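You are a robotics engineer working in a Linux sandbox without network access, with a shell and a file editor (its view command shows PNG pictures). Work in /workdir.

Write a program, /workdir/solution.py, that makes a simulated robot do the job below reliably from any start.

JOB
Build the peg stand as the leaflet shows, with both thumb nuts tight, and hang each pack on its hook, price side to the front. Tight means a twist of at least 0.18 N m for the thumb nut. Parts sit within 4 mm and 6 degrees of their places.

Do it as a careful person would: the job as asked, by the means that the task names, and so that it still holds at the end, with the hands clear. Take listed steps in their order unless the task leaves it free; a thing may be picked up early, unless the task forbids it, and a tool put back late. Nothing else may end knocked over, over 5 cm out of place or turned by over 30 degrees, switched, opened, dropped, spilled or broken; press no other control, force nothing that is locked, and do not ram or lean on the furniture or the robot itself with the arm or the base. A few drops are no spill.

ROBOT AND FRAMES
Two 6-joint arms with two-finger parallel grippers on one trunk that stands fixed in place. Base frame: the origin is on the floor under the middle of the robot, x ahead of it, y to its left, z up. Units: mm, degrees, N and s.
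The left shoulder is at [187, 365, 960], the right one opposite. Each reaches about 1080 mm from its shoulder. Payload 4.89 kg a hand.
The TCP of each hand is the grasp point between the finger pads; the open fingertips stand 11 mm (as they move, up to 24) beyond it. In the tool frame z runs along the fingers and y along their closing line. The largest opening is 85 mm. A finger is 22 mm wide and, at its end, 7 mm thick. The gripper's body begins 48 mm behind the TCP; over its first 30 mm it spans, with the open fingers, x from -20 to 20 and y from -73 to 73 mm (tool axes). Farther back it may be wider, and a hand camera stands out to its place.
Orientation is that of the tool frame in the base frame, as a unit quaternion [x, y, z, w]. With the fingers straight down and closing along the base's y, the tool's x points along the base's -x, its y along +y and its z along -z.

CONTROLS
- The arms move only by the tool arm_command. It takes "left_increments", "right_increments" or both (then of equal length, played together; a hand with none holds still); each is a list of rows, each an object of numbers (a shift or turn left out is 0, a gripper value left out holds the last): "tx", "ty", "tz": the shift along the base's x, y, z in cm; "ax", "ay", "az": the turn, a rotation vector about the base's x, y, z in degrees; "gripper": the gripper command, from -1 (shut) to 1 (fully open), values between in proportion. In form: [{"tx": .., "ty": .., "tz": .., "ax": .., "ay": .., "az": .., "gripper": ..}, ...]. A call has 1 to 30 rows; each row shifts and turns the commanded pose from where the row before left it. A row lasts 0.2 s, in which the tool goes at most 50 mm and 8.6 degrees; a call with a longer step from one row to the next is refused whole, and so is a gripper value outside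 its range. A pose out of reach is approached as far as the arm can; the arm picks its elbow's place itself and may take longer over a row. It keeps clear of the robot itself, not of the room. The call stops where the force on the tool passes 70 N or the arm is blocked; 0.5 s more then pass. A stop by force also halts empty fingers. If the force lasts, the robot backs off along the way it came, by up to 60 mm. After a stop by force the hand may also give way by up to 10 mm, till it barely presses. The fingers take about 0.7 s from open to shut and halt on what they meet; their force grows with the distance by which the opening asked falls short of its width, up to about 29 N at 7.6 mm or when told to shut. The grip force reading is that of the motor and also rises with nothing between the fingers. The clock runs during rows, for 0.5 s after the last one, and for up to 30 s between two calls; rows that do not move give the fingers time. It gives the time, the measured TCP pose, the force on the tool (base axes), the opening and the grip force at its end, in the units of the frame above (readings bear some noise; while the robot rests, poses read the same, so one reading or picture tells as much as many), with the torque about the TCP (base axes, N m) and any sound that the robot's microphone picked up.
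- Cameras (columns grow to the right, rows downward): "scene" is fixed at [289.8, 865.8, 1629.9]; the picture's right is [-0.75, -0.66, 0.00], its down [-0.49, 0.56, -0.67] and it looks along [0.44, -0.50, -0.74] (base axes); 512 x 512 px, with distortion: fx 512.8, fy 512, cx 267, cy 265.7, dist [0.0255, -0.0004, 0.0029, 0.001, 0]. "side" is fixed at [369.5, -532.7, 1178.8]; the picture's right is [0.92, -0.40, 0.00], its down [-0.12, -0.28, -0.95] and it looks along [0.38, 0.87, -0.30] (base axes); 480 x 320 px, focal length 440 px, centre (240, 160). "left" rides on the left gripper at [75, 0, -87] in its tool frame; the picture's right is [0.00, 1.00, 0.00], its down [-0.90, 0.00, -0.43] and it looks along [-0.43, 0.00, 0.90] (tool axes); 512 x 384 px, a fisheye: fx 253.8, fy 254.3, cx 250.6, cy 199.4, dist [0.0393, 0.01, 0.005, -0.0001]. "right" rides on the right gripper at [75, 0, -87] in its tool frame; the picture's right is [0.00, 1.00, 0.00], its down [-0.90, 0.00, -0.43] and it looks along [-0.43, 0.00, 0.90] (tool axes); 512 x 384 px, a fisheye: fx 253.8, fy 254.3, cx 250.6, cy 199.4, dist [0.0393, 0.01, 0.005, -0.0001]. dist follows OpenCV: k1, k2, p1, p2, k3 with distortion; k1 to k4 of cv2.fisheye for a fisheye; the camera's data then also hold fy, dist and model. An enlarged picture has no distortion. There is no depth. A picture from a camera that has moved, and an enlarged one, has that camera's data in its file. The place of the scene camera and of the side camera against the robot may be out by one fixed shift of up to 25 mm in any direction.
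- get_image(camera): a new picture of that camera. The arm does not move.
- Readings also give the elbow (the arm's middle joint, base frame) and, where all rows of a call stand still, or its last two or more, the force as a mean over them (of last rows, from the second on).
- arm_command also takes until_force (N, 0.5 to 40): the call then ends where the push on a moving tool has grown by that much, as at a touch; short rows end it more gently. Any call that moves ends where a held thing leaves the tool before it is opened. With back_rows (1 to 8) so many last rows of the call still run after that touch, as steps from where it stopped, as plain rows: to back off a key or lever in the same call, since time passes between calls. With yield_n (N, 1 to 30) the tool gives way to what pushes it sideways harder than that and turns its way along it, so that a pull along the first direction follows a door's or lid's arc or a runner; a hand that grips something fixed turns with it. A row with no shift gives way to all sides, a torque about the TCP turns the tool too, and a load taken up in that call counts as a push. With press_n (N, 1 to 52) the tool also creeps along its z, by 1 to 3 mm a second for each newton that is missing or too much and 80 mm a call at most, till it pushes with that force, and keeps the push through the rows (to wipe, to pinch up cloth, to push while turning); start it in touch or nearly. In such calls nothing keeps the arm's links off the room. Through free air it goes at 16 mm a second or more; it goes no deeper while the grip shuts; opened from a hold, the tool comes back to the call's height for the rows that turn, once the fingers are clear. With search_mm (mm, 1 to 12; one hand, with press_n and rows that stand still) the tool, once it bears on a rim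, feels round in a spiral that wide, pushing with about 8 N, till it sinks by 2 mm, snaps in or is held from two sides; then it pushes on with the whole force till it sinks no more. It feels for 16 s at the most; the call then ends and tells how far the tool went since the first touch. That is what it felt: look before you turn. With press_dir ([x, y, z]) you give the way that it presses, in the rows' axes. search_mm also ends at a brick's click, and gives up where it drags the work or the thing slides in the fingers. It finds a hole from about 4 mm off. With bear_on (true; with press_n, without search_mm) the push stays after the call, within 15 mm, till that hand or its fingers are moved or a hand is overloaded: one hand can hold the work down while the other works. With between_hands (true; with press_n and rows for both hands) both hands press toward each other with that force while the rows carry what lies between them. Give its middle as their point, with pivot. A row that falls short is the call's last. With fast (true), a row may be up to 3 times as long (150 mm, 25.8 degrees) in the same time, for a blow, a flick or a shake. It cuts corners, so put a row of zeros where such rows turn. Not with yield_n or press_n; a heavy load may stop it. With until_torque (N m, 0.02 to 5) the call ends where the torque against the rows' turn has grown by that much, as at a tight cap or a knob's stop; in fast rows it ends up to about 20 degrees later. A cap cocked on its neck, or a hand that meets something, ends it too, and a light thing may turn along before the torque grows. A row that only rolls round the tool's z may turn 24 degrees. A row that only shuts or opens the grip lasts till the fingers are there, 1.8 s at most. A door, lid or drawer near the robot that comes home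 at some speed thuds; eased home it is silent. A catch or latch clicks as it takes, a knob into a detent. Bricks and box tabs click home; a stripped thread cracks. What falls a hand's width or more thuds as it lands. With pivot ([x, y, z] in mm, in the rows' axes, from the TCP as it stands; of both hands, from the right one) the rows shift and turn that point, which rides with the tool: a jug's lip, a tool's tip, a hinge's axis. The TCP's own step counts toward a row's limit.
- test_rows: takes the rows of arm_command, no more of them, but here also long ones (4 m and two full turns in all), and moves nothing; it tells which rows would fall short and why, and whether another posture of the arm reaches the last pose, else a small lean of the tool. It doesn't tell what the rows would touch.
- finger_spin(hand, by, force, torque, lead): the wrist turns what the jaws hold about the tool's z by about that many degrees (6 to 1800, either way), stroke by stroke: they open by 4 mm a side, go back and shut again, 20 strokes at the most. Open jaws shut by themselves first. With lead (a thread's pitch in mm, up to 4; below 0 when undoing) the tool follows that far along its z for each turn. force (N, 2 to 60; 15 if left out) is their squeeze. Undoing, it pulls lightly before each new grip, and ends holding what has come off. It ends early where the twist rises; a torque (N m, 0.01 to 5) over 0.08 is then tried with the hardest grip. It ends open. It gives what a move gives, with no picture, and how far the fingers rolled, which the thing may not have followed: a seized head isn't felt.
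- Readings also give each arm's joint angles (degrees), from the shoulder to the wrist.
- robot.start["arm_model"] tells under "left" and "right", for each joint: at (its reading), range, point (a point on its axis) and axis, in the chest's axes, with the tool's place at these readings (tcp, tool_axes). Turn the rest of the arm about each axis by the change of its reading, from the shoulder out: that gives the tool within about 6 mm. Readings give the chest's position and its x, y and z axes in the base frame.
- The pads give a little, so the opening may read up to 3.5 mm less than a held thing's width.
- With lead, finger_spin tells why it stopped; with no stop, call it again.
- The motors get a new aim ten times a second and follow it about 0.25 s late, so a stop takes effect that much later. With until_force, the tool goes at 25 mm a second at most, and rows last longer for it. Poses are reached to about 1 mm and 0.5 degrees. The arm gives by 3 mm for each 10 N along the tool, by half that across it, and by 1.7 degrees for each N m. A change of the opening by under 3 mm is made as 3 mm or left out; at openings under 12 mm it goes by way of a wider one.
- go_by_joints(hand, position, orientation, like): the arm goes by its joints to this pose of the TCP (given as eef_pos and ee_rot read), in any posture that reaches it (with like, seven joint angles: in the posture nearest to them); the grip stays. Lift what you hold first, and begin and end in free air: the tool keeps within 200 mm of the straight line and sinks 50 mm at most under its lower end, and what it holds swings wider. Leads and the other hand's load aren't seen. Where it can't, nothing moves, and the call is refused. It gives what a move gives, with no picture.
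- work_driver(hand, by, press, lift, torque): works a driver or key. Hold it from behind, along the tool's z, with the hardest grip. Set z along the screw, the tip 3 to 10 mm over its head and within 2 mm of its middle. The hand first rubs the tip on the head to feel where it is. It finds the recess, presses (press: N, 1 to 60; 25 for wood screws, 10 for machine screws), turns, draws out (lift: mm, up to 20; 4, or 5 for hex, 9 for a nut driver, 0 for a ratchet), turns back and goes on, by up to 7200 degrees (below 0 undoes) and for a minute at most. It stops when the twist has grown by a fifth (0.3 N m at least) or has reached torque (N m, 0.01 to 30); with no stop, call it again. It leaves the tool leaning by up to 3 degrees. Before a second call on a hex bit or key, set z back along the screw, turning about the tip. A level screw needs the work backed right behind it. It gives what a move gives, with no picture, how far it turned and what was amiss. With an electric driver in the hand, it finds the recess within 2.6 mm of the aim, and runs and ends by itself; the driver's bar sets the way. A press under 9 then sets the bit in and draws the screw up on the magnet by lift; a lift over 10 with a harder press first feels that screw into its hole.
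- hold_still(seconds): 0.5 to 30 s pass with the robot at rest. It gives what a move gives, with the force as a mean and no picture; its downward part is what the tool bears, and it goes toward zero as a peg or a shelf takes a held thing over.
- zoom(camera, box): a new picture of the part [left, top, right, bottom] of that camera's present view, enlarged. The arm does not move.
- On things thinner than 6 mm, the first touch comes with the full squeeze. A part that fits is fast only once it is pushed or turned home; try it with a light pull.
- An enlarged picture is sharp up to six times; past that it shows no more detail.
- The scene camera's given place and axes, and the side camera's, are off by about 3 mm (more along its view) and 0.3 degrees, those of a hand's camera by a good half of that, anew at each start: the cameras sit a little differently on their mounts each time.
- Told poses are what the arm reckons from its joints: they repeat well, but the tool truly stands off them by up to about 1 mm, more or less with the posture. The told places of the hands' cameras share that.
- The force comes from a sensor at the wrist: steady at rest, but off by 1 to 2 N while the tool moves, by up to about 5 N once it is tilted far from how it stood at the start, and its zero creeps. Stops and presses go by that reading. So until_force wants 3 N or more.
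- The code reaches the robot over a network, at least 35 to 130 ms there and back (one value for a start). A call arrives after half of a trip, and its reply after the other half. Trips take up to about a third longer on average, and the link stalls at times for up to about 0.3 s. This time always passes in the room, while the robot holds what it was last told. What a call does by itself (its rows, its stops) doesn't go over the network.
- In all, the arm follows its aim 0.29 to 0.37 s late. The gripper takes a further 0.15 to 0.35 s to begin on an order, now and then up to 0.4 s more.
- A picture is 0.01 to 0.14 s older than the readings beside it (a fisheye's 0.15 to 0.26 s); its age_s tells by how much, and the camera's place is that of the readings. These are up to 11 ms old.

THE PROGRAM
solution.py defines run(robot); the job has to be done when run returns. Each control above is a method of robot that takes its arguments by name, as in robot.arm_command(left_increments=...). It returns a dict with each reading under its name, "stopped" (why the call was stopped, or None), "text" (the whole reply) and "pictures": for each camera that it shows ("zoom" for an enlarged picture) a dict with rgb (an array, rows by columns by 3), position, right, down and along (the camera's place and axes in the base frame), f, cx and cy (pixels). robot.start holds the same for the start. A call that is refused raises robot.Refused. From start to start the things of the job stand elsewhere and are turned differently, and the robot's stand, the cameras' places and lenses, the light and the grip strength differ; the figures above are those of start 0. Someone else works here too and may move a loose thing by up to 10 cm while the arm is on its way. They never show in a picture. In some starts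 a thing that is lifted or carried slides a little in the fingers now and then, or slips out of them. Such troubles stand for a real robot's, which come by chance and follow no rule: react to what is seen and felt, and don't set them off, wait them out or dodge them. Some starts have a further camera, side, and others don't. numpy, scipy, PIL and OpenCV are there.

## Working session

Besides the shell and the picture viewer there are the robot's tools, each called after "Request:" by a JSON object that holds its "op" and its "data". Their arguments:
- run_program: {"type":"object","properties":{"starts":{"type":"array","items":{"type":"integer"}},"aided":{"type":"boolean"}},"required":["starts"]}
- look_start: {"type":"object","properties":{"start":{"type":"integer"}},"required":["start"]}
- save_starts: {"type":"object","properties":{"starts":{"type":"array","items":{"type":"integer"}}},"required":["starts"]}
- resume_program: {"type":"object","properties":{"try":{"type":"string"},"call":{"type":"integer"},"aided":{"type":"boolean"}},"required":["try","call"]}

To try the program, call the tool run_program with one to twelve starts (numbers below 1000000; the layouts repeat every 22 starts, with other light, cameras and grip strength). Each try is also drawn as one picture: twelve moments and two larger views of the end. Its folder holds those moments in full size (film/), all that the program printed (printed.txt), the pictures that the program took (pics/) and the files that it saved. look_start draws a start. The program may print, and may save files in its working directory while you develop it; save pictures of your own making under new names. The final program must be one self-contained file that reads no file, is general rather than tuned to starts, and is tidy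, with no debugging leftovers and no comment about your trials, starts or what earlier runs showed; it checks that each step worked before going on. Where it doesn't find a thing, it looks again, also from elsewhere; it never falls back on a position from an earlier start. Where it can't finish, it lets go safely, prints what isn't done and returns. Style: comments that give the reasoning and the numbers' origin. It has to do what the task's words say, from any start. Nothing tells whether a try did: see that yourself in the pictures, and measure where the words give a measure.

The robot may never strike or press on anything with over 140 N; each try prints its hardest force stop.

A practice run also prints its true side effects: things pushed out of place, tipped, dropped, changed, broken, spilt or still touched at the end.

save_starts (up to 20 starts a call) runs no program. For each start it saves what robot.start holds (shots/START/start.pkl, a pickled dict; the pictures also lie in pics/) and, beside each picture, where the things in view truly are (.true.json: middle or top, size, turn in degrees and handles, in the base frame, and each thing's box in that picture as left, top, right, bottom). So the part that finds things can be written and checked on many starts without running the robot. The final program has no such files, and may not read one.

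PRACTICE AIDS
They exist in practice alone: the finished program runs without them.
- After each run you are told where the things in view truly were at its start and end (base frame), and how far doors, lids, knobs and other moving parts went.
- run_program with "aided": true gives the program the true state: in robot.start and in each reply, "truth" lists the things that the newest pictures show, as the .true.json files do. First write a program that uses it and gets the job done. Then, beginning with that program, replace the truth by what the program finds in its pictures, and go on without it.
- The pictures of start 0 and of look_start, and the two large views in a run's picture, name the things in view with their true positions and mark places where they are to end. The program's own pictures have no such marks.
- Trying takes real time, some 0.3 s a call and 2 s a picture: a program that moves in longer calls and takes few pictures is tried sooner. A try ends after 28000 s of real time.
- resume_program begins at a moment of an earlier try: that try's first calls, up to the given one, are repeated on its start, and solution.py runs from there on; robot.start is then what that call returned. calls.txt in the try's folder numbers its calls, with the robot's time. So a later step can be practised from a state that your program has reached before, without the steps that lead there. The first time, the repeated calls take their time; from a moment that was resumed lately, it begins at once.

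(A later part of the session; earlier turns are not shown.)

```bash
cd /workdir && ls -la . src dev && wc -l src/*.py && cat dev/build.sh
```

```text
.:
total 164
drwxr-xr-x  9 agent agent   4096 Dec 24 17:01 .
drwxr-xr-x 22 root  root    4096 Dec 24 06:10 ..
drwxr-xr-x  2 agent agent   4096 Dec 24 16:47 dev
-rw-r--r--  1 agent agent    714 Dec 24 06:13 mont.py
drwxr-xr-x  2 agent agent   4096 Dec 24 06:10 pics
drwxr-xr-x 61 agent agent   4096 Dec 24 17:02 runs
drwxr-xr-x 14 agent agent   4096 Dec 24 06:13 shots
-rw-r--r--  1 agent agent 116113 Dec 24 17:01 solution.py
drwxr-xr-x  2 agent agent   4096 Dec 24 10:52 src
drwxr-xr-x  3 agent agent   4096 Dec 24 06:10 start0
drwxr-xr-x  2 agent agent   4096 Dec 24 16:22 v

dev:
total 172
drwxr-xr-x 2 agent agent 4096 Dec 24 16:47 .
drwxr-xr-x 9 agent agent 4096 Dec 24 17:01 ..
-rwxr-xr-x 1 agent agent  306 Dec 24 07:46 build.sh
-rw-r--r-- 1 agent agent 3461 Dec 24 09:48 drops.py
-rw-r--r-- 1 agent agent  943 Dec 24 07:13 exp.py
-rw-r--r-- 1 agent agent 1706 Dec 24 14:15 inject.py
-rw-r--r-- 1 agent agent 4670 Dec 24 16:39 kin.py
-rw-r--r-- 1 agent agent 1557 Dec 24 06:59 kin_test.py
-rw-r--r-- 1 agent agent 4311 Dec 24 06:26 lib0.py
-rw-r--r-- 1 agent agent 5665 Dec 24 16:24 log.py
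-rw-r--r-- 1 agent agent  831 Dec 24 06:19 meas.py
-rw-r--r-- 1 agent agent  777 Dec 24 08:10 ov.py
-rw-r--r-- 1 agent agent  401 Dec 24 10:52 quiet.py
-rwxr-xr-x 1 agent agent  305 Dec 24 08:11 res.sh
-rw-r--r-- 1 agent agent  455 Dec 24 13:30 sub.py
-rw-r--r-- 1 agent agent  785 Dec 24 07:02 t1.py
-rw-r--r-- 1 agent agent  732 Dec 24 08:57 t10.py
-rw-r--r-- 1 agent agent  798 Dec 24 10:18 t11.py
-rw-r--r-- 1 agent agent  553 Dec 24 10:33 t12.py
-rw-r--r-- 1 agent agent  865 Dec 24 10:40 t13.py
-rw-r--r-- 1 agent agent  862 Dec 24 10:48 t14.py
-rw-r--r-- 1 agent agent 1104 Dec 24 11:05 t15.py
-rw-r--r-- 1 agent agent 1540 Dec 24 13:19 t16.py
-rw-r--r-- 1 agent agent 1991 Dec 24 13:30 t17.py
-rw-r--r-- 1 agent agent 1350 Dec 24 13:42 t18.py
-rw-r--r-- 1 agent agent  478 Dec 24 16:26 t19.py
-rw-r--r-- 1 agent agent  975 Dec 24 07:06 t2.py
-rw-r--r-- 1 agent agent  696 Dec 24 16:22 t20.py
-rw-r--r-- 1 agent agent 1724 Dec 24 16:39 t21.py
-rw-r--r-- 1 agent agent 1351 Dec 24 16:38 t22.py
-rw-r--r-- 1 agent agent 1803 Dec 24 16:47 t23.py
-rw-r--r-- 1 agent agent  228 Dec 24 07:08 t3.py
-rw-r--r-- 1 agent agent  382 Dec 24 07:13 t4.py
-rw-r--r-- 1 agent agent  925 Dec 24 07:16 t5.py
-rw-r--r-- 1 agent agent  626 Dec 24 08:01 t6.py
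-rw-r--r-- 1 agent agent 1023 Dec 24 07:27 t7.py
-rw-r--r-- 1 agent agent  322 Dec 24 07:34 t8.py
-rw-r--r-- 1 agent agent 1696 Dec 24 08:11 t9.py
-rw-r--r-- 1 agent agent 4991 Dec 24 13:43 tools.py

src:
total 132
drwxr-xr-x 2 agent agent  4096 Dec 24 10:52 .
drwxr-xr-x 9 agent agent  4096 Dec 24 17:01 ..
-rw-r--r-- 1 agent agent  9938 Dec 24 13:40 10_geometry.py
-rw-r--r-- 1 agent agent  5812 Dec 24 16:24 20_parts.py
-rw-r--r-- 1 agent agent 14728 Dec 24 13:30 30_vision.py
-rw-r--r-- 1 agent agent 16645 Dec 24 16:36 40_arm.py
-rw-r--r-- 1 agent agent 15175 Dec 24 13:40 50_finding.py
-rw-r--r-- 1 agent agent 10660 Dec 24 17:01 60_stand.py
-rw-r--r-- 1 agent agent 17480 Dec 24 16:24 70_survey.py
-rw-r--r-- 1 agent agent 17903 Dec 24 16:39 80_job.py
   266 src/10_geometry.py
   115 src/20_parts.py
   262 src/30_vision.py
   363 src/40_arm.py
   268 src/50_finding.py
   204 src/60_stand.py
   321 src/70_survey.py
   362 src/80_job.py
  2161 total
#!/bin/bash
# build.sh final | dev [extra files]   (lines ending in #dev are dropped from the final build)
cd /workdir
if [ "$1" = final ]; then cat src/*.py | grep -v '#dev$' > solution.py; else shift; cat src/*.py dev/log.py "$@" > solution.py; fi
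python3 -m py_compile solution.py && rm -rf __pycache__
```

```bash
cd /workdir && cat src/10_*.py src/20_*.py
```

```text
import collections
import contextlib
import copy
import functools
import itertools

import cv2
import numpy as np
from scipy.spatial.transform import Rotation


# ----------------------------------------------------------------------------------------------
# Geometry. Lengths are in mm, angles in degrees, and a pose is a 4 x 4 matrix.
# ----------------------------------------------------------------------------------------------

X, Y, Z = np.eye(3)


def unit(v):
    v = np.asarray(v, float)
    return v / np.linalg.norm(v)


def shift(*v):
    pose = np.eye(4)
    pose[:3, 3] = np.ravel(v)
    return pose


def raised(pose, height):
    return shift(0, 0, height) @ pose


def turn(axis, degrees=1.0):
    """The rotation by the rotation vector axis * degrees."""
    pose = np.eye(4)
    pose[:3, :3] = cv2.Rodrigues(np.radians(np.asarray(axis, float) * degrees))[0]
    return pose


def frame(origin, z, y):
    """The pose at origin whose z is as given and whose y is as near to the given one as may be."""
    z = unit(z)
    y = unit(y - np.dot(y, z) * z)
    pose = shift(origin)
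    pose[:3, :3] = np.column_stack([np.cross(y, z), y, z])
    return pose


def inverse(pose):
    back = np.eye(4)
    back[:3, :3] = pose[:3, :3].T
    back[:3, 3] = -pose[:3, :3].T @ pose[:3, 3]
    return back


def apply(pose, points):
    return np.asarray(points, float) @ pose[:3, :3].T + pose[:3, 3]


def place(pose):
    return pose[:3, 3].copy()


def axis_of(pose, index):
    return pose[:3, index].copy()


def rotation_between(start, end):
    """The rotation vector, in base axes and degrees, that turns start's axes into end's."""
    return Rotation.from_matrix(end[:3, :3] @ start[:3, :3].T).as_rotvec(degrees=True)


def angle_between(a, b):
    return np.degrees(np.arccos(np.clip(np.dot(unit(a), unit(b)), -1, 1)))


def distance(a, b):
    return np.linalg.norm(place(a) - place(b))


def step_between(start, end):
    """The shift and the rotation vector from start to end, in start's axes."""
    return np.r_[place(inverse(start) @ end), rotation_between(np.eye(4), inverse(start) @ end)]


def heading(vector):
    return np.degrees(np.arctan2(vector[1], vector[0]))


def grid(*axes):
    return np.array(list(itertools.product(*axes)), float)


class Solid:
    """A box, or a cylinder along its own z, given by its pose and half sizes."""

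    def __init__(self, pose, half, round_=False):
        self.pose, self.back = pose, inverse(pose)
        self.half, self.round = np.asarray(half, float), round_

    def depth(self, points):
        """How far the points lie outside (negative: inside)."""
        local = apply(self.back, points)
        if self.round:
            out = np.stack([np.hypot(local[..., 0], local[..., 1]) - self.half[0],
                            np.abs(local[..., 2]) - self.half[2]], axis=-1)
        else:
            out = np.abs(local) - self.half
        return np.linalg.norm(np.maximum(out, 0), axis=-1) + np.minimum(out.max(axis=-1), 0)

    def hides(self, points, eye, grow):
        """Which lines from the points to the eye pass through the solid, grown by some mm."""
        start = apply(self.back, points)
        way = apply(self.back, eye) - start
        way[np.abs(way) < 1e-9] = 1e-9
        half = self.half + grow
        ends = (-half - start) / way, (half - start) / way
        enter, leave = np.minimum(*ends).max(axis=1), np.maximum(*ends).min(axis=1)
        if self.round:
            a = (way[:, :2] ** 2).sum(axis=1)
            b = (way[:, :2] * start[:, :2]).sum(axis=1)
            square = b * b - a * ((start[:, :2] ** 2).sum(axis=1) - half[0] ** 2)
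            root = np.sqrt(np.maximum(square, 0))
            enter, leave = np.maximum(enter, (-b - root) / a), np.minimum(leave, (-b + root) / a)
        return (enter < leave) & (leave > 0) & (leave < 1)

    def skin(self, spacing):
        """Points spread over the surface, for clearance checks."""
        points = grid(*(np.linspace(-h, h, int(np.ceil(2 * h / spacing)) + 1) for h in self.half))
        points = points[(np.abs(points) >= self.half - 1e-6).any(axis=1)]
        if self.round:
            radius = np.maximum(np.hypot(points[:, 0], points[:, 1]), self.half[0])
            points[:, :2] *= (self.half[0] / radius)[:, None]
        return apply(self.pose, points)


def box(x, y, z):
    """The box over these three ranges."""
    limits = np.sort([x, y, z], axis=1)
    return Solid(shift(limits.mean(axis=1)), np.ptp(limits, axis=1) / 2)


def rod(start, end, radius):
    start, end = np.asarray(start, float), np.asarray(end, float)
    side = X if abs(unit(end - start)[0]) < 0.5 else Y
    return Solid(frame((start + end) / 2, end - start, side),
                 (radius, radius, np.linalg.norm(end - start) / 2), True)


def loop(corners):
    """The closed polygon through the corners, as a polyline."""
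    return np.array(list(corners) + [corners[0]], float)


def circle(middle, normal, radius):
    pose = frame(middle, normal, X if abs(unit(normal)[0]) < 0.5 else Y)
    angles = np.linspace(0, 2 * np.pi, 49)
    return apply(pose, radius * np.column_stack([np.cos(angles), np.sin(angles), 0 * angles]))


def prism(profile, index, low, high):
    """The edges of a polygon drawn out from low to high along the axis with this index."""
    ends = [np.insert(np.array(profile, float), index, level, axis=1) for level in (low, high)]
    return [loop(end) for end in ends] + [np.array(pair) for pair in zip(*ends)]


def rectangle(a, b):
    return [(a[0], b[0]), (a[1], b[0]), (a[1], b[1]), (a[0], b[1])]


def points_along(line, spacing):
    """Evenly spread points on a polyline, each followed by the tangent there."""
    steps = line[1:] - line[:-1]
    lengths = np.linalg.norm(steps, axis=1)
    run = np.cumsum(lengths)
    count = max(1, round(run[-1] / spacing))
    at = (np.arange(count) + 0.5) * run[-1] / count
    piece = np.searchsorted(run, at)
    tangents = steps[piece] / lengths[piece, None]
    return np.hstack([line[piece + 1] + tangents * (at - run[piece])[:, None], tangents])


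class Shape:
    """A part: solids, which hide and block things, and the edges that a camera sees on it.

    The outlines of round solids depend on the viewpoint and are added for each view.
    """

    def __init__(self, solids, edges=(), spacing=6):
        self.solids, self.edges = list(solids), list(edges)
        self.skin = np.vstack([solid.skin(spacing) for solid in self.solids])
        self.middle = (self.skin.min(axis=0) + self.skin.max(axis=0)) / 2
        self.radius = np.linalg.norm(self.skin - self.middle, axis=1).max()
        self.centres = np.array([place(solid.pose) for solid in self.solids])
        self.radii = np.array([np.linalg.norm(solid.half) + 2 for solid in self.solids])

    @functools.lru_cache(maxsize=None)
    def fixed_points(self, spacing):
        return [points_along(line, spacing) for line in self.edges]

    def edge_points(self, eye, spacing):
        """Points along all edges with their tangents, for an eye given in the part's frame."""
        pieces = list(self.fixed_points(1.25 ** round(np.log(spacing) / np.log(1.25))))
        for solid in self.solids:
            flat, (radius, _, half) = apply(solid.back, eye)[:2], solid.half
            if solid.round and np.linalg.norm(flat) > radius:
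                swing = np.arccos(radius / np.linalg.norm(flat))
                for angle in np.arctan2(flat[1], flat[0]) + np.array([-swing, swing]):
                    x, y = radius * np.cos(angle), radius * np.sin(angle)
                    pieces.append(points_along(apply(solid.pose, [(x, y, -half), (x, y, half)]),
                                               spacing))
        return np.hsplit(np.vstack(pieces), 2)


class Adjustable:
    """Something whose pose the pictures may correct. slack tells how far it may be from the first
    guess, along and about the axes of the pivot, which is given in its own frame."""

    def __init__(self, pose, slack, pivot):
        self.pose, self.guess, self.slack, self.pivot = pose, pose, np.array(slack, float), pivot

    def stepped(self, step):
        return self.guess @ self.pivot @ shift(step[:3]) @ turn(step[3:]) @ inverse(self.pivot)

    @property
    def step(self):
        return step_between(self.guess @ self.pivot, self.pose @ self.pivot)


class Body(Adjustable):
    """A shape at a pose. support is the share of its edges that the pictures confirmed; merit
    also weighs in its colour."""

    def __init__(self, shape, pose, slack=(0,) * 6, pivot=None):
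        super().__init__(pose, slack, shift(shape.middle) if pivot is None else pivot)
        self.shape, self.support, self.merit = shape, 0.0, 0.0

    @property
    def middle(self):
        return apply(self.pose, self.shape.middle)

    def at(self, *point):
        return apply(self.pose, point)

    def loosened(self, *slack):
        return Body(self.shape, self.pose, slack)

    def hides(self, points, eye, grow):
        back = inverse(self.pose)
        points, eye = apply(back, points), apply(back, eye)
        rays = (points - eye) / np.linalg.norm(points - eye, axis=1, keepdims=True)
        centres = self.shape.centres - eye
        ahead = (rays @ centres.T).max(axis=0, initial=0)
        hidden = np.zeros(len(points), bool)
        for index in np.flatnonzero((centres ** 2).sum(axis=1) - ahead ** 2 < self.shape.radii ** 2):
            hidden |= self.shape.solids[index].hides(points, eye, grow)
        return hidden

    def gap(self, points, limit):
        """The least distance from the points to the body, or limit if that is smaller."""
        points = points[np.linalg.norm(points - self.middle, axis=1) < self.shape.radius + limit]
        if not len(points):
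            return limit
        local = apply(inverse(self.pose), points)
        return min(limit, *(solid.depth(local).min() for solid in self.shape.solids))


# ----------------------------------------------------------------------------------------------
# The parts, measured in enlarged pictures and with the gripper. In each part's frame, as it sits
# in the finished stand, x points to the back, y to the left and z up.
# ----------------------------------------------------------------------------------------------

SPAN = 130.0                # from the stand's middle to each post
PLATE_TOP, SOCKET_TOP = 6.0, 41.0
SHOULDER, STUD_TOP = 175.0, 211.0
PITCH = 1.25                # of the studs' M8 thread
RAIL_TOP, NOTCH_FLOOR = 25.0, 21.0
NOTCHES = (75.0, 0.0, -75.0)    # from left to right
NUT_RADIUS, NUT_TOP = 15.15, 18.0
TAB_X, TAB_TOP = -4.5, 10.7     # the hook's front plate stands up over its saddle like a tab
PRONG_Z = -18.4
PRONG_BEND, PRONG_TIP = np.array([-61.7, 0, PRONG_Z]), np.array([-72.4, 0, PRONG_Z + 6.1])
BAR_HEIGHT = 40.0
CARD_TOP, CARD_BOTTOM, CARD_SIDE, HOLE_RADIUS = 12.0, -100.0, 28.0, 5.5
BLISTER = ((-11.0, 11.0), (-20.0, 20.0), (-81.0, -35.0))


def foot_shape():
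    """Origin: on the work board, midway between the sockets."""
    solids = [box((-100, 25), (-150, 150), (0, PLATE_TOP))]
    edges = prism(rectangle((-100, 25), (-150, 150)), 2, 0, PLATE_TOP)
    for y in (SPAN, -SPAN):
        solids.append(box((-12.2, 12.2), (y - 12.2, y + 12.2), (PLATE_TOP, SOCKET_TOP)))
        edges += prism(rectangle((-12.2, 12.2), (y - 12.2, y + 12.2)), 2, PLATE_TOP, SOCKET_TOP)
        edges += prism(rectangle((-8.4, 8.4), (y - 8.4, y + 8.4)), 2, SOCKET_TOP, 0)[:1]
    return Shape(solids, edges, 12)


def post_shape():
    """Origin: the middle of the lower end."""
    solids = [box((-8, 8), (-8, 8), (0, SHOULDER)), rod(Z * SHOULDER, Z * (STUD_TOP - 1.3), 4)]
    edges = prism(rectangle((-8, 8), (-8, 8)), 2, 0, SHOULDER)
    edges += [circle(Z * (STUD_TOP - 1.3), Z, 4), circle(Z * STUD_TOP, Z, 2.7)]
    return Shape(solids, edges)


def rail_shape():
    """Origin: the middle of the underside."""
    steps = [-121.0] + [y + side for y in NOTCHES[::-1] for side in (-11.2, 11.2)] + [121.0]
    solids, profile = [box((-3, 3), (-121, 121), (0, NOTCH_FLOOR))], [(-121, 0)]
    for start, end in zip(steps[::2], steps[1::2]):
        solids.append(box((-3, 3), (start, end), (NOTCH_FLOOR - 1, RAIL_TOP)))
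        profile += [(start, NOTCH_FLOOR), (start, RAIL_TOP), (end, RAIL_TOP), (end, NOTCH_FLOOR)]
    edges = prism(profile + [(121, 0)], 0, -3, 3)
    for y in (SPAN, -SPAN):
        solids.append(rod((0, y, 0), (0, y, RAIL_TOP), 9.5))
        edges += [circle((0, y, z), Z, radius) for z in (0, RAIL_TOP) for radius in (4.5, 9.5)]
    return Shape(solids, edges)


def nut_shape():
    """Origin: the middle of the open underside. A knurled disc with a bevelled top, on a collar."""
    solids = [rod(Z * 4.6, Z * 16, NUT_RADIUS), rod(Z * 0, Z * 4.6, 8)]
    rings = (0, 4), (0, 8), (4.6, NUT_RADIUS), (16, NUT_RADIUS), (NUT_TOP, NUT_RADIUS - 3)
    return Shape(solids, [circle(Z * z, Z, radius) for z, radius in rings])


def hook_shape():
    """Origin: under the middle of the saddle, where it bears on the notch's floor."""
    front, back, low, saddle, lip = (TAB_X - 1, TAB_X + 1), (3.5, 5.5), -26.3, 2.0, -20.0
    solids = [box(front, (-10, 10), (low, TAB_TOP)), box((TAB_X, back[1]), (-10, 10), (0, saddle)),
              box(back, (-10, 10), (lip, saddle)),
              rod((front[0] - 2, 0, PRONG_Z), PRONG_BEND, 2), rod(PRONG_BEND, PRONG_TIP, 2)]
    profile = [(front[0], low), (front[0], TAB_TOP), (front[1], TAB_TOP), (front[1], saddle),
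               (back[1], saddle), (back[1], lip), (back[0], lip), (back[0], 0), (front[1], 0),
               (front[1], low)]
    edges = prism(profile, 1, -10, 10) + [circle(PRONG_TIP, PRONG_TIP - PRONG_BEND, 2)]
    return Shape(solids, edges, 4)


def bar_shape():
    """The wooden bar on which the hooks come. Origin: the middle of its top."""
    outline = (-3, 3), (-110, 110)
    return Shape([box(*outline, (-BAR_HEIGHT, 0))], prism(rectangle(*outline), 2, -BAR_HEIGHT, 0))


def pack_shape():
    """Origin: the middle of the hole. The blister is clear, so only the card's edges count."""
    card = ((-CARD_SIDE, CARD_SIDE), (CARD_BOTTOM, CARD_TOP))
    edges = prism(rectangle(*card), 0, -1, 1) + [circle(X * x, X, HOLE_RADIUS) for x in (-1, 1)]
    return Shape([box((-1, 1), *card), box(*BLISTER)], edges)


FOOT, POST, RAIL, NUT = foot_shape(), post_shape(), rail_shape(), nut_shape()
HOOK, BAR, PACK = hook_shape(), bar_shape(), pack_shape()


def fingertip(opening):
    """How far the fingertips stand beyond the TCP: they swing on 57.5 mm links, from 11 mm when
    open to a good 24 mm when shut."""
    return np.sqrt(57.5 ** 2 - (opening / 2 - 5.5) ** 2) - 33.0


@functools.lru_cache(maxsize=64)
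def hand_shape(opening):
    """The gripper with its camera and the last wrist joint, in the tool's frame."""
    gap, tip = opening / 2, fingertip(opening)
    # What lies behind the fingers is taken some 3 mm larger than it is.
    solids = [box((-23, 23), (-43, 43), (-80, -57)), rod(Z * -77, Z * -290, 44),
              box((-65, -37), (-19, 19), (-121, -75)), box((37, 105), (-19, 19), (-130, -88))]
    for side in (1, -1):
        def across(low, high):
            return side * (gap + low), side * (gap + high)
        solids += [box((-11, 11), across(0, 7.5), (tip - 37.5, tip)),
                   box((-8, 8), across(7.5, 14), (tip - 40, tip - 12)),
                   box((-14, 14), across(2, 20), (tip - 57, tip - 37.5)),
                   box((-14, 14), across(18, 31), (tip - 57, tip - 44)),
                   box((-22, 22), (side * min(gap + 2, 10), side * (gap + 14)), (-80, tip - 50)),
                   box((-17, 17), (side * (gap + 14), side * max(65, gap + 34)), (-95, tip - 57))]
    return Shape(solids, spacing=9)
```

```bash
cd /workdir && cat src/30_*.py
```

```text
# ----------------------------------------------------------------------------------------------
# Vision. A part is found by laying its edges over a picture and moving it till they meet edges
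# there. That needs no fixed colour or brightness, and the same code serves all parts and cameras.
# ----------------------------------------------------------------------------------------------

# A hand's camera sits about 2 mm and 0.2 degrees off its told place, says the robot's data.
MOUNT_SLACK = (2.0, 2.0, 3.5, 0.25, 0.25, 0.25)


class Mount(Adjustable):
    """What is learnt about a camera: the correction to its told pose, in its own frame, and the
    colour in which it shows grey."""

    def __init__(self):
        super().__init__(np.eye(4), MOUNT_SLACK, np.eye(4))
        self.grey = np.ones(3)


class View:
    """A picture with its camera, and the bodies (hands, mostly) that may be in the way."""

    def __init__(self, picture, mount, blockers=()):
        self.rgb, self.mount, self.blockers = np.asarray(picture["rgb"]), mount, list(blockers)
        self.told = frame(picture["position"], picture["along"], np.array(picture["down"]))
        self.focal = np.array([picture["f"], picture.get("fy", picture["f"])])
        self.centre = np.array([picture["cx"], picture["cy"]])
        self.fisheye = picture["dist"] if picture.get("model") == "fisheye" else None
        self.size = np.array(self.rgb.shape[1::-1])
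        self.unclaimed = np.ones(self.rgb.shape[:2], np.uint8)

    @property
    def pose(self):
        return self.told @ self.mount.pose

    def project(self, points, pose=None):
        local = apply(inverse(self.pose if pose is None else pose), points)
        if self.fisheye is None:
            return self.centre + self.focal * local[..., :2] / np.maximum(local[..., 2:], 1e-3)
        aside = np.maximum(np.linalg.norm(local[..., :2], axis=-1, keepdims=True), 1e-9)
        angle = np.arctan2(aside, local[..., 2:])
        bent = angle * (1 + sum(k * angle ** (2 * i + 2) for i, k in enumerate(self.fisheye)))
        return self.centre + self.focal * local[..., :2] * bent / aside

    def on_plane(self, pixels, point, normal=Z):
        """Where the lines of sight through the pixels meet a plane."""
        flat = (np.atleast_2d(pixels) - self.centre) / self.focal
        if self.fisheye is not None:
            flat = cv2.fisheye.undistortPoints(flat[None], np.eye(3), np.array(self.fisheye))[0]
        rays = np.column_stack([flat, np.ones(len(flat))]) @ self.pose[:3, :3].T
        eye = place(self.pose)
        return eye + rays * (np.dot(point - eye, normal) / (rays @ normal))[:, None]

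    def pixel_size(self, point):
        return np.linalg.norm(point - place(self.pose)) / self.focal[0]

    def inside(self, pixels, border=3):
        return ((pixels >= border) & (pixels < self.size - 1 - border)).all(axis=-1)

    def hidden(self, points, bodies=(), grow=-0.12):
        """Which points the blockers or the given bodies cover. A body is taken a little smaller
        than it is, or it would cover its own edges."""
        eye, hidden = place(self.pose), np.zeros(len(points), bool)
        for body in self.blockers:
            hidden |= body.hides(points, eye, 0.8)
        for body in bodies:
            hidden |= body.hides(points, eye, grow)
        return hidden

    def smooth(self, blur):
        """Brightness and two colour channels, scaled so that the grain has a slope of 1."""
        picture = cv2.cvtColor(self.rgb, cv2.COLOR_RGB2YCrCb).astype(np.float32)
        picture = cv2.GaussianBlur(picture, (0, 0), blur)
        slopes = np.hypot(*np.gradient(picture, axis=(0, 1)))[::3, ::3]
        # Most of any picture is plain, so the lower quartile shows the grain alone.
        return picture / np.float32(np.percentile(slopes, 25, axis=(0, 1)) + 0.12 / blur)

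    @functools.lru_cache(maxsize=18)
    def edginess(self, blur):
        """For 12 directions, from -100 to 100: how surely an edge runs across it at each pixel.

        Six times the grain counts half, so a faint edge counts and a glaring one does not outvote
        the rest. Print and clutter change both along and across, and so cancel.
        """
        v, u = np.gradient(self.smooth(blur), axis=(0, 1))
        uu, uv, vv = (np.einsum("ijk,ijk->ij", *pair) for pair in ((u, u), (u, v), (v, v)))
        sure = np.zeros((12, *uu.shape), np.int8)
        for index, angle in enumerate(np.radians(np.arange(12) * 15, dtype=np.float32)):
            power = np.cos(angle) ** 2 * uu + np.sin(2 * angle) * uv + np.sin(angle) ** 2 * vv
            sure[index, 1:-1, 1:-1] = (100 * power / (power + 36))[1:-1, 1:-1]
        return (sure - np.roll(sure, 6, axis=0)) * self.unclaimed.astype(np.int8)

    def blind_to(self, bodies):
        """The same view without the edges of these bodies, so that no other can claim them."""
        view = copy.copy(self)
        view.unclaimed = self.unclaimed.copy()
        for body in bodies:
            points = apply(body.pose, self.edges(body, [b for b in bodies if b is not body], 3)[0])
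            for point, pixel in zip(points, np.round(self.project(points)).astype(int)):
                cv2.circle(view.unclaimed, pixel, round(2.5 / self.pixel_size(point)), 0, -1)
        return view

    def mask(self, colour):
        return colour_mask(self.rgb / self.mount.grey, colour)

    def pixels_of(self, points, bodies=()):
        """Which points are in plain view, and their rows and columns."""
        pixels = self.project(points)
        shown = self.inside(pixels) & ~self.hidden(points, bodies)
        return shown, tuple(np.round(pixels[shown]).astype(int).T[::-1])

    def edges(self, body, others, pixels_apart):
        """The body's visible edge points, in its own frame, and their normals in the picture."""
        skin = apply(body.pose, body.shape.skin[::7])
        skin = skin[self.inside(self.project(skin), -30)]
        if not len(skin):
            return np.zeros((0, 3)), np.zeros((0, 2))
        local, tangents = body.shape.edge_points(apply(inverse(body.pose), place(self.pose)),
                                                 pixels_apart * self.pixel_size(skin.mean(axis=0)))
        pixels = self.project(apply(body.pose, local))
        keep = self.inside(pixels)
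        keep[keep] = ~self.hidden(apply(body.pose, local[keep]), [body, *others])
        local, tangents, pixels = local[keep], tangents[keep], pixels[keep]
        along = self.project(apply(body.pose, local + 0.01 * tangents)) - pixels
        along /= np.maximum(np.linalg.norm(along, axis=1, keepdims=True), 1e-12)
        return local, along[:, ::-1] * (-1, 1)


def colour_mask(balanced, colour):
    """Where a picture has the colour. Hue and colourfulness are taken from the ratios of the
    channels, which do not change with the brightness."""
    red, green, blue = np.log(cv2.GaussianBlur(balanced, (0, 0), 1.0) + 6).transpose(2, 0, 1)
    tint = red - (green + blue) / 2, (green - blue) * 0.866
    hue, spread, least, most = colour
    return ((np.abs((heading(tint) - hue + 180) % 360 - 180) <= spread)
            & (least <= np.hypot(*tint)) & (np.hypot(*tint) < most))


def sample(picture, pixels):
    """The picture's values at pixels of any array shape, interpolated."""
    flat = np.asarray(pixels, np.float32).reshape(-1, 2)
    padded = np.zeros((-(-len(flat) // 1024) * 1024, 2), np.float32)
    padded[:len(flat)] = flat
    values = cv2.remap(picture, padded.reshape(-1, 1024, 2), None, cv2.INTER_LINEAR,
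                       borderMode=cv2.BORDER_REPLICATE)
    return values.reshape(len(padded), -1)[:len(flat)].reshape(np.shape(pixels)[:-1] + (-1,))


def match(views, body, moves, step, others=()):
    """For each of the moves, which lie step mm apart: how well the body's edges then meet those
    of some enlarged pictures, from about 0 to 1."""
    total, count = np.zeros(len(moves)), 25     # so that a few lucky points score little
    for view in views:
        blur = float(2 ** np.clip(np.round(np.log2(step / 2 / view.pixel_size(body.middle))), 0, 3))
        local, normals = view.edges(body, others, 3 + 2 * blur)
        direction = np.round(heading(normals.T) / 15).astype(int) % 12
        # At most 16 points for each direction, so that a long part's ends have their say.
        keep = [index for group in (np.flatnonzero(direction == way) for way in range(12))
                for index in group[::len(group) // 16 + 1]]
        if keep:
            points = np.float32(apply(inverse(view.pose) @ body.pose, local[keep]))
            x, y, z = np.float32(moves @ view.pose[:3, :3]).T[:, :, None] + points.T[:, None]
            u, v = (np.clip(aside / z * float(focal) + float(centre + 0.5), 0, size - 1).astype(int)
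                    for aside, focal, centre, size in zip((x, y), view.focal, view.centre, view.size))
            total += view.edginess(blur)[direction[keep], v, u].sum(axis=1)
            count += len(keep)
    return total / count / 100


def search(views, body, reach, axes=(X, Y, Z), turns=(0 * Z,), others=(), steps=8):
    """Try the body on a grid, reach mm to each side along the axes, and turned at its pivot by
    each of the rotation vectors. Moves it to the best place, or to the nearer of two that are
    nearly as good, and gives the score."""
    spots = grid(*[np.linspace(-1, 1, 2 * steps + 1)] * len(axes))
    moves, pivot, best = reach * spots @ np.array(axes), place(body.pose @ body.pivot), (-1, None)
    for vector, size in zip(turns, np.linalg.norm(turns, axis=1)):
        pose = shift(pivot) @ turn(vector) @ shift(-pivot) @ body.pose
        scores = (match(views, Body(body.shape, pose), moves, reach / steps, others)
                  - 0.02 * (np.linalg.norm(spots, axis=1) + size / max(1, np.abs(turns).max())))
        if scores.max() > best[0]:
            best = scores.max(), shift(moves[scores.argmax()]) @ pose
    body.pose = best[1]
    return best[0]


def nearest_edges(view, pixels, normals, reach):
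    """For each pixel, how far along its normal the likeliest edge lies, and how clear it is.

    Rounded corners and shadows lay further edges beside the true ones. So all pixels first vote
    on one shift of the whole outline, and each then takes the clearest edge near that.
    """
    offsets = np.arange(-1.5 * reach - 5, 1.5 * reach + 5.1, 0.5)
    along = normals[:, ::-1] * (-1, 1)
    spots = (pixels[:, None, None] + offsets[:, None, None] * normals[:, None, None]
             + np.array([-2.5, 0, 2.5])[:, None] * along[:, None, None])
    profiles = sample(view.smooth(1.0), spots).mean(axis=2)
    change = np.linalg.norm(profiles[:, 4:] - profiles[:, :-4], axis=2) / 2
    before, here, after = change[:, :-2], change[:, 1:-1], change[:, 2:]
    offsets, rows, width = offsets[3:-3], np.arange(len(pixels)), max(1.5, reach / 4)
    rival = 0.5 * here.max(axis=1, keepdims=True)
    clear = here ** 2 / (here ** 2 + rival ** 2 + 25.0) * ((here >= before) & (here > after))

    shifts = grid(*[np.linspace(-reach, reach, 17)] * 2)
    shifts = shifts[np.linalg.norm(shifts, axis=1) <= reach]
    spread = cv2.GaussianBlur(clear, (0, 1), 2 * width)
    votes = spread[rows, np.round(2 * (shifts @ normals.T - offsets[0])).astype(int)].sum(axis=1)
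    expected = normals @ shifts[np.argmax(votes * (1 - 0.1 * (shifts ** 2).sum(axis=1) / reach ** 2))]

    score = clear * np.exp(-0.5 * ((offsets - expected[:, None]) / width) ** 2)
    pick = rows, np.argmax(score, axis=1)
    curve = np.minimum(before[pick] - 2 * here[pick] + after[pick], -1e-6)
    fine = np.clip(0.5 * (before[pick] - after[pick]) / curve, -0.5, 0.5)
    return offsets[pick[1]] + 0.5 * fine, score[pick] / 0.8 * sample(view.unclaimed, pixels)[:, 0]


def fit(views, bodies, mounts=(), others=(), reach=5.0):
    """Move the bodies and the mounts, each within its slack, till the edges meet the pictures'.

    reach is how many pixels off they may be at first. Gives the least of the bodies' supports.
    """
    free = [thing for thing in (*bodies, *mounts) if thing.slack.any()]
    slack = np.concatenate([thing.slack for thing in free] or [[]])
    steps = np.concatenate([thing.step for thing in free] or [[]])
    for round_, span in enumerate(np.r_[np.geomspace(reach, 1.5, 6), 1.5, 1.5]):
        if round_ % 3 == 0:
            seen = [(view, body, *view.edges(body, [b for b in (*bodies, *others) if b is not body],
                                             6)) for view in views for body in bodies]
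            seen = [entry for entry in seen if len(entry[2])]
        # The unknowns are in units of the slack. The pull back to the first guess fades for one
        # that is far out, so that a real slide in one direction is not spread over the others.
        moved = steps / np.where(slack, slack, np.inf)
        pull = 1 / (1 + (moved / 3) ** 2)
        matrix, vector = np.diag(pull), -pull * moved
        votes = {body: [np.zeros(3)] for body in bodies}
        for view, body, local, normals in seen:
            pixels = view.project(apply(body.pose, local))
            miss, clear = nearest_edges(view, pixels, normals, span)
            # Rounded corners put real edges some 0.3 mm off the model's.
            unsure = 0.5 + 0.3 / view.pixel_size(apply(body.pose, local.mean(axis=0)))
            votes[body].append(clear * (np.abs(miss) < 0.5 + 1.3 * unsure))
            effect = np.zeros((len(local), len(slack)))
            for index in np.flatnonzero(slack):
                thing, first = free[index // 6], index - index % 6
                if thing in (body, view.mount):
                    pose = thing.stepped(steps[first:first + 6]
                                         + 0.01 * slack[index] * np.eye(6)[index % 6])
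                    new = (view.project(apply(pose, local)) if thing is body
                           else view.project(apply(body.pose, local), view.told @ pose))
                    effect[:, index] = 100 * ((new - pixels) * normals).sum(axis=1)
            # Points on one edge err alike, so a whole outline counts as 30 points at the most.
            weight = clear / (1 + (miss / span) ** 2) / unsure ** 2 * min(1, 30 / len(local))
            matrix = matrix + effect.T @ (weight[:, None] * effect)
            vector = vector + effect.T @ (weight * miss)
        steps = steps + slack * np.linalg.solve(matrix, vector)
        for index, thing in enumerate(free):
            thing.pose = thing.stepped(steps[6 * index:6 * index + 6])
    for body in bodies:
        body.support = np.concatenate(votes[body]).mean()
    return min(body.support for body in bodies)
```

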